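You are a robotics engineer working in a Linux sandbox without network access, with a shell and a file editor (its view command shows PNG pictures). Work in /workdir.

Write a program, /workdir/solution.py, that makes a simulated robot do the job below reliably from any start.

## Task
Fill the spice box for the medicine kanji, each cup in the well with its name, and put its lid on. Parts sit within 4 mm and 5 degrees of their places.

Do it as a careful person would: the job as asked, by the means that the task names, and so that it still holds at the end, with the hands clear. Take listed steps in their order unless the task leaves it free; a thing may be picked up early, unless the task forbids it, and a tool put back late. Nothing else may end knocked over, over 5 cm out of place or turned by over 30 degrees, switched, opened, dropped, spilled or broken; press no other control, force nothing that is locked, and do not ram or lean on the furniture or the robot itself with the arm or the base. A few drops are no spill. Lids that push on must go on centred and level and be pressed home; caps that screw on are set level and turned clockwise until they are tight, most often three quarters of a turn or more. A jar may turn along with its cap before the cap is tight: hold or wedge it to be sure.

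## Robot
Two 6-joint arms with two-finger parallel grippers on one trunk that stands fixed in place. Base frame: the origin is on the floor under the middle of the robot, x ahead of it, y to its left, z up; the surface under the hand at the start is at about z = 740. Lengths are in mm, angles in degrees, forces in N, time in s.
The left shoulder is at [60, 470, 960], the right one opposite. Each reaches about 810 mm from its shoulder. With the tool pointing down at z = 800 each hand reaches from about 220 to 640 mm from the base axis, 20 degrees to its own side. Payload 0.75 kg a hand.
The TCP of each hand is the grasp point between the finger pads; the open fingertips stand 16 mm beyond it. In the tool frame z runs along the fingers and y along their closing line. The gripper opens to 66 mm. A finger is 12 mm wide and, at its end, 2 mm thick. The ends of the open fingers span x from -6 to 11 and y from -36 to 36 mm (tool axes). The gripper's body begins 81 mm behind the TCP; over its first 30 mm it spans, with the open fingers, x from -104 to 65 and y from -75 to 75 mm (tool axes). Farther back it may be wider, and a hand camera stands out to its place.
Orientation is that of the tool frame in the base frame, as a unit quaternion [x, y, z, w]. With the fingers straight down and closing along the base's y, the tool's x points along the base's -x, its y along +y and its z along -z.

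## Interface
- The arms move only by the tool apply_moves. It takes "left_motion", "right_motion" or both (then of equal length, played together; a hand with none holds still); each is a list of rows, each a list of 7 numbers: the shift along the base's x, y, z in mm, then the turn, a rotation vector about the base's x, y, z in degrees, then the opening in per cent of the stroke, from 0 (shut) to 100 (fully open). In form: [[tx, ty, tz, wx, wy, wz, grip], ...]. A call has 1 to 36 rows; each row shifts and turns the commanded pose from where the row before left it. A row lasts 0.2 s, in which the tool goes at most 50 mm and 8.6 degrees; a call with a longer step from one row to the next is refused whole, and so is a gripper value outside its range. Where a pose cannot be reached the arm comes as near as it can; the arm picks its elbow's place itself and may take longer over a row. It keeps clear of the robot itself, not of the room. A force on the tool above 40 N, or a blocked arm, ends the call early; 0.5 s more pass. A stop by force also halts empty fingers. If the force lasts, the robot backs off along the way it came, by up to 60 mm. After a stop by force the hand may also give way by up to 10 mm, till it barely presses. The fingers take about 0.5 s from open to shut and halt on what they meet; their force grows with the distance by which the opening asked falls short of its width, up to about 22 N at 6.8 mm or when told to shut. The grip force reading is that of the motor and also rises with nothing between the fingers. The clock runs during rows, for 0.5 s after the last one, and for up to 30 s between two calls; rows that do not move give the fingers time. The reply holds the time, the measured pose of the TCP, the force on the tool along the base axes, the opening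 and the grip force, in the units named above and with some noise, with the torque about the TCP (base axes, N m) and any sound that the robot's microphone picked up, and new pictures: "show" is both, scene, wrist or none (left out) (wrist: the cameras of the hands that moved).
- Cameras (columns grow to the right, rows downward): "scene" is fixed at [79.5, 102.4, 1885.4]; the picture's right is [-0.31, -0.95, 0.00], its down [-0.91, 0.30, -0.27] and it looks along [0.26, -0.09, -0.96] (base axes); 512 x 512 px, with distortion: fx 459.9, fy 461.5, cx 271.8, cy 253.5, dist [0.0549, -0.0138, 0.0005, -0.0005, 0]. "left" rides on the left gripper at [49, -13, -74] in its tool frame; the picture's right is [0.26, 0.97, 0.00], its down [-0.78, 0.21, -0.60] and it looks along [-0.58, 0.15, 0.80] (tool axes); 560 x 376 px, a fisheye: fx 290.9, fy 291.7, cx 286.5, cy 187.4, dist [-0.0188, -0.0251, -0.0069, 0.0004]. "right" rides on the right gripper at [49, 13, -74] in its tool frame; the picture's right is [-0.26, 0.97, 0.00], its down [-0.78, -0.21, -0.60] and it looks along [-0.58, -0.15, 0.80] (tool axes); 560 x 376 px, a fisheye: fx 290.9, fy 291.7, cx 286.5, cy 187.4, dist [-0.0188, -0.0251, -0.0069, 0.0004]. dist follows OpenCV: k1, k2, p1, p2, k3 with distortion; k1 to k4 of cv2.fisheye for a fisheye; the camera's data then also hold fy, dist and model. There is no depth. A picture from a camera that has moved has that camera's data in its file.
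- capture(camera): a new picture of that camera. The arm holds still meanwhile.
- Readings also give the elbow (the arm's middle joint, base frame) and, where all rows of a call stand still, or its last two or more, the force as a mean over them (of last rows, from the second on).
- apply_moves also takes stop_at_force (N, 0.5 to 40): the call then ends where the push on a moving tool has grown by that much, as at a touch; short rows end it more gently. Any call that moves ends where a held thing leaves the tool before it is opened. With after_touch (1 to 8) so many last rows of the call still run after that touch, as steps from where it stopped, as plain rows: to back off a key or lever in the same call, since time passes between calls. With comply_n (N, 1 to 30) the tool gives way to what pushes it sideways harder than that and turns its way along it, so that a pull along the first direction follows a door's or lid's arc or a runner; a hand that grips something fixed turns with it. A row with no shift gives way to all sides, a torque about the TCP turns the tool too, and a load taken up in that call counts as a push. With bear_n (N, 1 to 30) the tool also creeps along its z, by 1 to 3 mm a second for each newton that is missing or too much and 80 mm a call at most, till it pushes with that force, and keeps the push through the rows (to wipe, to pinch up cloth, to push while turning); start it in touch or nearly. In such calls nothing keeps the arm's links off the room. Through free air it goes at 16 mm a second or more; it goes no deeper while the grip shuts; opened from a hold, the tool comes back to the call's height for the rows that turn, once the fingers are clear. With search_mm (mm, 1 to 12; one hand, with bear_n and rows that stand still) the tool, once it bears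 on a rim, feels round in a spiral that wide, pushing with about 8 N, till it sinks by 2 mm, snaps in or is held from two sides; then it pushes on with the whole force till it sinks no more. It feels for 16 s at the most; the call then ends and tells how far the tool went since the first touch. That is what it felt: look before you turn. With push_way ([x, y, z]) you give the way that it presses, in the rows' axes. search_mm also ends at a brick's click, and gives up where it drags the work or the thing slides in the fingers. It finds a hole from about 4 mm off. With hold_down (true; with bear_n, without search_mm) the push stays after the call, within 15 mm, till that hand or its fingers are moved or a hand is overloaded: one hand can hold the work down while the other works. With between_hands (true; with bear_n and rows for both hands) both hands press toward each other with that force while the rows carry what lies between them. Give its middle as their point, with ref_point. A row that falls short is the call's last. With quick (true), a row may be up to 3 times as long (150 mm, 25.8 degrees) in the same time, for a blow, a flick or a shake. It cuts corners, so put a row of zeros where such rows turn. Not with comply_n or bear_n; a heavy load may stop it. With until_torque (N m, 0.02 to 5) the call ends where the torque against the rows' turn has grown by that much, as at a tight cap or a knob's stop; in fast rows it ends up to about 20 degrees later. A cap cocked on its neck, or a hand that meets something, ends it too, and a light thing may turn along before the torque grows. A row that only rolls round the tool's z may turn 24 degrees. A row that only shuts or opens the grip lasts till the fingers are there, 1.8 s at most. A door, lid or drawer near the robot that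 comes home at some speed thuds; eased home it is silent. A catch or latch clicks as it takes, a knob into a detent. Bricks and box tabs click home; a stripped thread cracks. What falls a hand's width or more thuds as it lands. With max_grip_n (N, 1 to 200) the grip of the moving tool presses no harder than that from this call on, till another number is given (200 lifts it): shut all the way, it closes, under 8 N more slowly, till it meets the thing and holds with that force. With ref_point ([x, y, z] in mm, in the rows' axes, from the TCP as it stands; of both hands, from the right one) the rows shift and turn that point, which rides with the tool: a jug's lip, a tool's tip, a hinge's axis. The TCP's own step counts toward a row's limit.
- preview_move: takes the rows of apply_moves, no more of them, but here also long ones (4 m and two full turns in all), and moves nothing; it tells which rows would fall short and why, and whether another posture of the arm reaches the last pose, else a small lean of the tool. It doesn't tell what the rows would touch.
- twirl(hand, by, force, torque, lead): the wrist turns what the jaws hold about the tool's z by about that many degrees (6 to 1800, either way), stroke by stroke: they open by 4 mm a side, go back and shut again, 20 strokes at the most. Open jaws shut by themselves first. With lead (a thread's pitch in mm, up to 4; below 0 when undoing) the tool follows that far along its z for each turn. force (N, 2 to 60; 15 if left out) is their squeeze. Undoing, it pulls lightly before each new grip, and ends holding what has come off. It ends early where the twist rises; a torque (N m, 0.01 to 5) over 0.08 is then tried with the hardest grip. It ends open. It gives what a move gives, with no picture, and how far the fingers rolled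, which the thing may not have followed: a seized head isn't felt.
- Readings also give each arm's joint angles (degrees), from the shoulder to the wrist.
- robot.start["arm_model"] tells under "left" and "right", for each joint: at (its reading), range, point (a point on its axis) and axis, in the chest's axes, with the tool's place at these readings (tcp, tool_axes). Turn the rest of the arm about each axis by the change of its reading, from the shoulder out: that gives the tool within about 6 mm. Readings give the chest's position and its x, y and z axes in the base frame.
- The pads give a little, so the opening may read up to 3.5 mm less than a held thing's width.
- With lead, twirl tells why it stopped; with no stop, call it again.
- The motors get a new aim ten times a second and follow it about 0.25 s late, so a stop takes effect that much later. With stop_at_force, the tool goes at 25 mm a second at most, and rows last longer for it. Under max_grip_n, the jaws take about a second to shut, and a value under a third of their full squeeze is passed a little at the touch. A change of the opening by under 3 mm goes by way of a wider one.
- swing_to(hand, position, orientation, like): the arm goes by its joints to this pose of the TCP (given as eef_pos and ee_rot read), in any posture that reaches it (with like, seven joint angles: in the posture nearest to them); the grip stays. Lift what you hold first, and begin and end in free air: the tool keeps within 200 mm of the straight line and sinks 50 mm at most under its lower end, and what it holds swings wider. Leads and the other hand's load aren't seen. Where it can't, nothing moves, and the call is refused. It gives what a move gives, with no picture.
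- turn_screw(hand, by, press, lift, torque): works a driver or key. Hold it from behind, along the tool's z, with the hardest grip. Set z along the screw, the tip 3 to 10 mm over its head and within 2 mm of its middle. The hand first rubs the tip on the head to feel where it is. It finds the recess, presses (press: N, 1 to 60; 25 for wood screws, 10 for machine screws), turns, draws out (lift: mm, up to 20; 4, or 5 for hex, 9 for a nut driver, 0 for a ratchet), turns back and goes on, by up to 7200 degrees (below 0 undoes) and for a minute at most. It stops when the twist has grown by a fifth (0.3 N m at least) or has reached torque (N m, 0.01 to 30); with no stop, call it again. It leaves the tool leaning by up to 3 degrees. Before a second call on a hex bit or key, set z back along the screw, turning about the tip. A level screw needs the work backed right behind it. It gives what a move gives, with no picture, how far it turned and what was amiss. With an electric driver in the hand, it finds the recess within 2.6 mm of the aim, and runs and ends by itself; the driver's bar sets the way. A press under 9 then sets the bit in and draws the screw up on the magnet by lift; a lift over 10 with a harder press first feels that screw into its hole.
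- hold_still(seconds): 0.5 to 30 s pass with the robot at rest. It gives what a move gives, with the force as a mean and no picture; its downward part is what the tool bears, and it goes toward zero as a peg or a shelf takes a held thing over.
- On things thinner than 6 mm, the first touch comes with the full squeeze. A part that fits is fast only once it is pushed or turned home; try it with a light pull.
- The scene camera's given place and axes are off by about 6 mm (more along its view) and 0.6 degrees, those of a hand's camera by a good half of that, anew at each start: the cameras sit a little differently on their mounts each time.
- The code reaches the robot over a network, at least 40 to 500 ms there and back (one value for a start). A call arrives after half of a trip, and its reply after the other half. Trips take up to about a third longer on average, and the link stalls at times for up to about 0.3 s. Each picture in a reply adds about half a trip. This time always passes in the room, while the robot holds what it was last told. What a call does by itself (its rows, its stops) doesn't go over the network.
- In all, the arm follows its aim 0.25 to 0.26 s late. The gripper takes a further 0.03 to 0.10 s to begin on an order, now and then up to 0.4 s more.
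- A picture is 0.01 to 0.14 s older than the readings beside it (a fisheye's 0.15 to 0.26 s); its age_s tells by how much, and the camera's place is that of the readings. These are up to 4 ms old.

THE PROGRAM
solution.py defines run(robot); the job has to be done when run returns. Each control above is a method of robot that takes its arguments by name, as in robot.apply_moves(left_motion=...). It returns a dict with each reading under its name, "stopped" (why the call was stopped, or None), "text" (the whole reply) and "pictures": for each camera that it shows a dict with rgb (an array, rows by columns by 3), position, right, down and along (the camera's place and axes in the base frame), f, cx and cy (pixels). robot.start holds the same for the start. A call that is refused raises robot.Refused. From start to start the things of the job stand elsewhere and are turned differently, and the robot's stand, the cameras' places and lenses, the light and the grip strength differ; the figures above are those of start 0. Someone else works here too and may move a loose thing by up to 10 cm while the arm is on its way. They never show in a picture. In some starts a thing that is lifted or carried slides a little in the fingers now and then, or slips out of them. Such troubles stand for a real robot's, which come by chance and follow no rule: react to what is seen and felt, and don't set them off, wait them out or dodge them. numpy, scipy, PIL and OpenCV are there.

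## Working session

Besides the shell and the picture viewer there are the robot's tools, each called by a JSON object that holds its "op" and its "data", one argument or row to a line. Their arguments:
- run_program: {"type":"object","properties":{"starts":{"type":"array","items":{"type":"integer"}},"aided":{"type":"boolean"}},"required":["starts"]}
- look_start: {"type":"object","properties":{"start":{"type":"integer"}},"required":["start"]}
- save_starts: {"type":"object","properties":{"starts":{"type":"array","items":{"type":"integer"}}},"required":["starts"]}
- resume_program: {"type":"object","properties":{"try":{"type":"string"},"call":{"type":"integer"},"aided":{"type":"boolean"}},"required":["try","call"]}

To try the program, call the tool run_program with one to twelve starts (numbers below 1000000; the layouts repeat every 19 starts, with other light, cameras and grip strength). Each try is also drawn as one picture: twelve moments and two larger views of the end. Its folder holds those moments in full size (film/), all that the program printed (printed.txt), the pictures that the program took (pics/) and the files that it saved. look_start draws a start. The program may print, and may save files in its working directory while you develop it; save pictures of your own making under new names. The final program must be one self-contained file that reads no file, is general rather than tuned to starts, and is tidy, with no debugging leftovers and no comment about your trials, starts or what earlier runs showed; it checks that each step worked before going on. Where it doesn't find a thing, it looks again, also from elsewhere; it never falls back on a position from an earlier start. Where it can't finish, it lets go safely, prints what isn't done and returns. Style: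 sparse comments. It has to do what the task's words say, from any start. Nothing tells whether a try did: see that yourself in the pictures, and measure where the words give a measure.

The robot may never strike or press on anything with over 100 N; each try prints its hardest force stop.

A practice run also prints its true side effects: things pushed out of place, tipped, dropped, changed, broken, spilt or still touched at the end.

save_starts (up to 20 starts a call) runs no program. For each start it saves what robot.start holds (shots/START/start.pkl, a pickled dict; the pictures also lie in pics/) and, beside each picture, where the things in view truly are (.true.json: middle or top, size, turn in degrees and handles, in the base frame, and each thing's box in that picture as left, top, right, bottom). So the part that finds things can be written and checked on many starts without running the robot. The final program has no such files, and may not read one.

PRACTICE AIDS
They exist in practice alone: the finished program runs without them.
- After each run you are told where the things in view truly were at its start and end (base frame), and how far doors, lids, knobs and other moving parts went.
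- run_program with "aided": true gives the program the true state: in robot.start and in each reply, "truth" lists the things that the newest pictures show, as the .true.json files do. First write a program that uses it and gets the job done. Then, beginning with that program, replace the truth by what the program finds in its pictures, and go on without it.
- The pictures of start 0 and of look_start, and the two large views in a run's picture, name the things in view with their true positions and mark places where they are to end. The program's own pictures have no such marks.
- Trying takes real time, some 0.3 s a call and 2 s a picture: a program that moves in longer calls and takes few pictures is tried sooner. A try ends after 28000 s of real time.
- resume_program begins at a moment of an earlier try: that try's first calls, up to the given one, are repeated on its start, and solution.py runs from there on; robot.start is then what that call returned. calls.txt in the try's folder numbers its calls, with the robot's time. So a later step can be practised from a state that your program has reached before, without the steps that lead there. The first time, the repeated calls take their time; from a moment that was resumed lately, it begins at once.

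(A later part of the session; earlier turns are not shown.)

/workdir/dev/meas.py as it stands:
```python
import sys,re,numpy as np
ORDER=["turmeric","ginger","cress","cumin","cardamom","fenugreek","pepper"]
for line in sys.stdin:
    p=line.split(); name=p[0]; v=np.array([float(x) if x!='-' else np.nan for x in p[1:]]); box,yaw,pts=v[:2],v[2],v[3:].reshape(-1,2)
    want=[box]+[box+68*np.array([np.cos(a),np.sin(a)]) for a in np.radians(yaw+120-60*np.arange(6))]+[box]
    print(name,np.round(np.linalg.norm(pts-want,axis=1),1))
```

{"op": "run_program", "data": {
  "starts": [141,142,143,144,150,152]
}}

```text
start 141: the program ran to its end; ended at 510 s after 260 calls; force stops 0; side effects: none; picture: runs/053_start141/film.png
truly, at the start (base frame, mm): spice box middle [431.0, -176.0, 760.0], turned 92.0 degrees; turmeric cup middle [397.0, 42.0, 767.0], turned -93.0 degrees; cumin cup middle [292.0, 212.0, 767.0], turned -9.0 degrees; cress cup middle [605.0, 151.0, 763.0], turned -67.0 degrees; ginger cup middle [298.0, 43.0, 767.0], turned 40.0 degrees; pepper cup middle [419.0, 296.0, 763.0], turned 160.0 degrees; fenugreek cup middle [486.0, 129.0, 767.0], turned -115.0 degrees; cardamom cup middle [363.0, 212.0, 767.0], turned -102.0 degrees; spice box lid middle [458.0, -516.0, 775.0], turned -108.0 degrees; mustard cup middle [312.0, 127.0, 767.0], turned -93.0 degrees; chilli cup middle [397.0, 127.0, 767.0], turned -100.0 degrees; cream tray middle [397.0, 127.0, 745.0], turned -90.0 degrees; leaflet middle [677.0, -139.0, 873.0], turned -93.0 degrees
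truly, at the end (base frame, mm): spice box middle [431.0, -176.0, 760.0], turned 92.0 degrees; cumin cup middle [428.0, -108.0, 776.0], turned -51.0 degrees; pepper cup middle [433.0, -245.0, 776.0], turned 107.0 degrees; fenugreek cup middle [490.0, -208.0, 776.0], turned -156.0 degrees; cardamom cup middle [489.0, -141.0, 776.0], turned -144.0 degrees; spice box lid middle [432.0, -176.0, 806.0], turned -63.0 degrees; mustard cup middle [312.0, 127.0, 767.0], turned -93.0 degrees; chilli cup middle [397.0, 127.0, 767.0], turned -100.0 degrees; cream tray middle [397.0, 127.0, 745.0], turned -90.0 degrees
the cress cup is not where it was
The box is filled and its lid is on.

start 142: the program ran to its end; ended at 455 s after 266 calls; force stops 0; side effects: none; picture: runs/053_start142/film.png
truly, at the start (base frame, mm): spice box middle [424.0, -101.0, 760.0], turned -87.0 degrees; turmeric cup middle [403.0, 122.0, 767.0], turned -102.0 degrees; cumin cup middle [406.0, 443.0, 763.0], turned -102.0 degrees; cress cup middle [482.0, 200.0, 767.0], turned -79.0 degrees; ginger cup middle [300.0, 286.0, 767.0], turned -41.0 degrees; pepper cup middle [449.0, 280.0, 767.0], turned 61.0 degrees; fenugreek cup middle [599.0, 183.0, 763.0], turned -49.0 degrees; cardamom cup middle [505.0, 384.0, 763.0], turned 96.0 degrees; spice box lid middle [430.0, -420.0, 775.0], turned -110.0 degrees; mustard cup middle [312.0, 200.0, 767.0], turned -93.0 degrees; chilli cup middle [397.0, 200.0, 767.0], turned -100.0 degrees; cream tray middle [397.0, 200.0, 745.0], turned -90.0 degrees
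truly, at the end (base frame, mm): spice box middle [424.0, -101.0, 760.0], turned -87.0 degrees; turmeric cup middle [423.0, -100.0, 776.0], turned -71.0 degrees; cumin cup middle [426.0, -169.0, 776.0], turned 156.0 degrees; cress cup middle [485.0, -132.0, 776.0], turned -134.0 degrees; ginger cup middle [480.0, -63.0, 776.0], turned -84.0 degrees; pepper cup middle [419.0, -32.0, 776.0], turned 36.0 degrees; fenugreek cup middle [362.0, -69.0, 776.0], turned -86.0 degrees; cardamom cup middle [366.0, -138.0, 776.0], turned 8.0 degrees; spice box lid middle [422.0, -102.0, 806.0], turned -72.0 degrees; mustard cup middle [312.0, 200.0, 767.0], turned -93.0 degrees; chilli cup middle [397.0, 200.0, 767.0], turned -100.0 degrees; cream tray middle [397.0, 200.0, 745.0], turned -90.0 degrees
the left arm stopped in row 9 (left hand): the held thing left the tool; the commanded pose is now the measured one
the left arm stopped in row 10 (left hand): the held thing left the tool; the commanded pose is now the measured one
The box is filled and its lid is on.

start 143: the program ran to its end; ended at 438 s after 258 calls; force stops 0; side effects: none; picture: runs/053_start143/film.png
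truly, at the start (base frame, mm): spice box middle [478.0, -60.0, 760.0], turned -108.0 degrees; turmeric cup middle [636.0, 254.0, 763.0], turned 147.0 degrees; cumin cup middle [627.0, 338.0, 763.0], turned 133.0 degrees; cress cup middle [499.0, 324.0, 767.0], turned 135.0 degrees; ginger cup middle [399.0, 322.0, 767.0], turned 158.0 degrees; pepper cup middle [316.0, 464.0, 763.0], turned -5.0 degrees; fenugreek cup middle [480.0, 156.0, 767.0], turned 16.0 degrees; cardamom cup middle [466.0, 492.0, 763.0], turned -149.0 degrees; spice box lid middle [511.0, -382.0, 775.0], turned -172.0 degrees; mustard cup middle [347.0, 237.0, 767.0], turned -94.0 degrees; chilli cup middle [432.0, 235.0, 767.0], turned -101.0 degrees; cream tray middle [432.0, 235.0, 745.0], turned -91.0 degrees
truly, at the end (base frame, mm): spice box middle [477.0, -61.0, 760.0], turned -108.0 degrees; turmeric cup middle [477.0, -62.0, 776.0], turned 115.0 degrees; cumin cup middle [457.0, -126.0, 776.0], turned 71.0 degrees; cress cup middle [522.0, -111.0, 776.0], turned 117.0 degrees; ginger cup middle [543.0, -46.0, 776.0], turned 107.0 degrees; pepper cup middle [498.0, 5.0, 776.0], turned -50.0 degrees; fenugreek cup middle [431.0, -10.0, 776.0], turned 1.0 degrees; cardamom cup middle [410.0, -75.0, 776.0], turned 162.0 degrees; spice box lid middle [478.0, -59.0, 806.0], turned -139.0 degrees; mustard cup middle [347.0, 237.0, 767.0], turned -94.0 degrees; chilli cup middle [432.0, 235.0, 767.0], turned -101.0 degrees; cream tray middle [432.0, 235.0, 745.0], turned -91.0 degrees
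the cup does not sit well in the hand
The box is filled and its lid is on.

start 144: the program ran to its end; ended at 389 s after 227 calls; force stops 0; side effects: none; picture: runs/053_start144/film.png
truly, at the start (base frame, mm): spice box middle [464.0, -64.0, 760.0], turned -98.0 degrees; turmeric cup middle [429.0, 156.0, 767.0], turned -95.0 degrees; cumin cup middle [321.0, 428.0, 763.0], turned -148.0 degrees; cress cup middle [640.0, 223.0, 763.0], turned 19.0 degrees; ginger cup middle [344.0, 159.0, 767.0], turned -88.0 degrees; pepper cup middle [509.0, 237.0, 767.0], turned 99.0 degrees; fenugreek cup middle [514.0, 152.0, 767.0], turned -102.0 degrees; cardamom cup middle [499.0, 340.0, 767.0], turned 133.0 degrees; spice box lid middle [418.0, -355.0, 775.0], turned -108.0 degrees; mustard cup middle [348.0, 244.0, 767.0], turned -95.0 degrees; chilli cup middle [433.0, 240.0, 767.0], turned -102.0 degrees; cream tray middle [433.0, 240.0, 745.0], turned -92.0 degrees
truly, at the end (base frame, mm): spice box middle [462.0, -62.0, 760.0], turned -99.0 degrees; turmeric cup middle [461.0, -61.0, 776.0], turned -69.0 degrees; cress cup middle [514.0, -105.0, 776.0], turned -51.0 degrees; ginger cup middle [526.0, -37.0, 776.0], turned -116.0 degrees; pepper cup middle [473.0, 5.0, 776.0], turned 83.0 degrees; fenugreek cup middle [408.0, -18.0, 776.0], turned -121.0 degrees; cardamom cup middle [399.0, -86.0, 776.0], turned 80.0 degrees; spice box lid middle [462.0, -61.0, 806.0], turned -80.0 degrees; mustard cup middle [348.0, 244.0, 767.0], turned -95.0 degrees; chilli cup middle [433.0, 240.0, 767.0], turned -102.0 degrees; cream tray middle [433.0, 240.0, 745.0], turned -92.0 degrees
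The box is filled and its lid is on.

start 150: the program ran to its end; ended at 413 s after 226 calls; force stops 0; side effects: none; picture: runs/053_start150/film.png
truly, at the start (base frame, mm): spice box middle [478.0, -12.0, 760.0], turned -91.0 degrees; turmeric cup middle [447.0, 165.0, 767.0], turned -93.0 degrees; cumin cup middle [668.0, 215.0, 763.0], turned 66.0 degrees; cress cup middle [550.0, 243.0, 767.0], turned -166.0 degrees; ginger cup middle [364.0, 466.0, 763.0], turned -176.0 degrees; pepper cup middle [614.0, 415.0, 763.0], turned 168.0 degrees; fenugreek cup middle [532.0, 165.0, 767.0], turned -100.0 degrees; cardamom cup middle [506.0, 325.0, 767.0], turned 16.0 degrees; spice box lid middle [406.0, -275.0, 775.0], turned -99.0 degrees; mustard cup middle [362.0, 250.0, 767.0], turned -93.0 degrees; chilli cup middle [447.0, 250.0, 767.0], turned -100.0 degrees; cream tray middle [447.0, 250.0, 745.0], turned -90.0 degrees
truly, at the end (base frame, mm): spice box middle [478.0, -12.0, 760.0], turned -91.0 degrees; turmeric cup middle [477.0, -11.0, 776.0], turned -100.0 degrees; cress cup middle [538.0, -46.0, 776.0], turned 131.0 degrees; ginger cup middle [537.0, 22.0, 776.0], turned 158.0 degrees; pepper cup middle [478.0, 56.0, 776.0], turned 139.0 degrees; fenugreek cup middle [420.0, 23.0, 776.0], turned -119.0 degrees; cardamom cup middle [418.0, -44.0, 776.0], turned -16.0 degrees; spice box lid middle [479.0, -11.0, 806.0], turned -81.0 degrees; mustard cup middle [362.0, 250.0, 767.0], turned -93.0 degrees; chilli cup middle [447.0, 250.0, 767.0], turned -100.0 degrees; cream tray middle [447.0, 250.0, 745.0], turned -90.0 degrees
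the cumin cup is not where it was
The box is filled and its lid is on.

start 152: the program ran to its end; ended at 793 s after 364 calls; force stops 0; side effects: none; picture: runs/053_start152/film.png
truly, at the start (base frame, mm): spice box middle [368.0, -186.0, 760.0], turned -19.0 degrees; turmeric cup middle [397.0, 65.0, 767.0], turned -93.0 degrees; cumin cup middle [312.0, 235.0, 767.0], turned -100.0 degrees; cress cup middle [604.0, 178.0, 763.0], turned -104.0 degrees; ginger cup middle [439.0, 364.0, 763.0], turned -151.0 degrees; pepper cup middle [287.0, 364.0, 763.0], turned 148.0 degrees; fenugreek cup middle [496.0, 104.0, 767.0], turned 29.0 degrees; cardamom cup middle [645.0, 272.0, 763.0], turned 6.0 degrees; spice box lid middle [441.0, -502.0, 775.0], turned -70.0 degrees; mustard cup middle [312.0, 150.0, 767.0], turned -93.0 degrees; chilli cup middle [397.0, 150.0, 767.0], turned -100.0 degrees; cream tray middle [397.0, 150.0, 745.0], turned -90.0 degrees; paste cup middle [697.0, 165.0, 776.0], turned -90.0 degrees; leaflet middle [678.0, -128.0, 873.0], turned -89.0 degrees
truly, at the end (base frame, mm): spice box middle [368.0, -186.0, 760.0], turned -19.0 degrees; turmeric cup middle [369.0, -186.0, 776.0], turned -129.0 degrees; cumin cup middle [432.0, -209.0, 776.0], turned -131.0 degrees; cress cup middle [419.0, -141.0, 776.0], turned -141.0 degrees; ginger cup middle [354.0, -119.0, 776.0], turned 165.0 degrees; pepper cup middle [303.0, -164.0, 776.0], turned 104.0 degrees; cardamom cup middle [380.0, -253.0, 776.0], turned -165.0 degrees; spice box lid middle [369.0, -187.0, 806.0], turned -23.0 degrees; mustard cup middle [312.0, 150.0, 767.0], turned -93.0 degrees; chilli cup middle [397.0, 150.0, 767.0],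 turned -100.0 degrees; cream tray middle [397.0, 150.0, 745.0], turned -90.0 degrees
the right arm stopped in row 9 (right hand): the held thing left the tool; the commanded pose is now the measured one
the cress cup is not where it was
the cumin cup is not where it was
the left arm stopped in row 9 (left hand): the held thing left the tool; the commanded pose is now the measured one
The box is filled and its lid is on.
```

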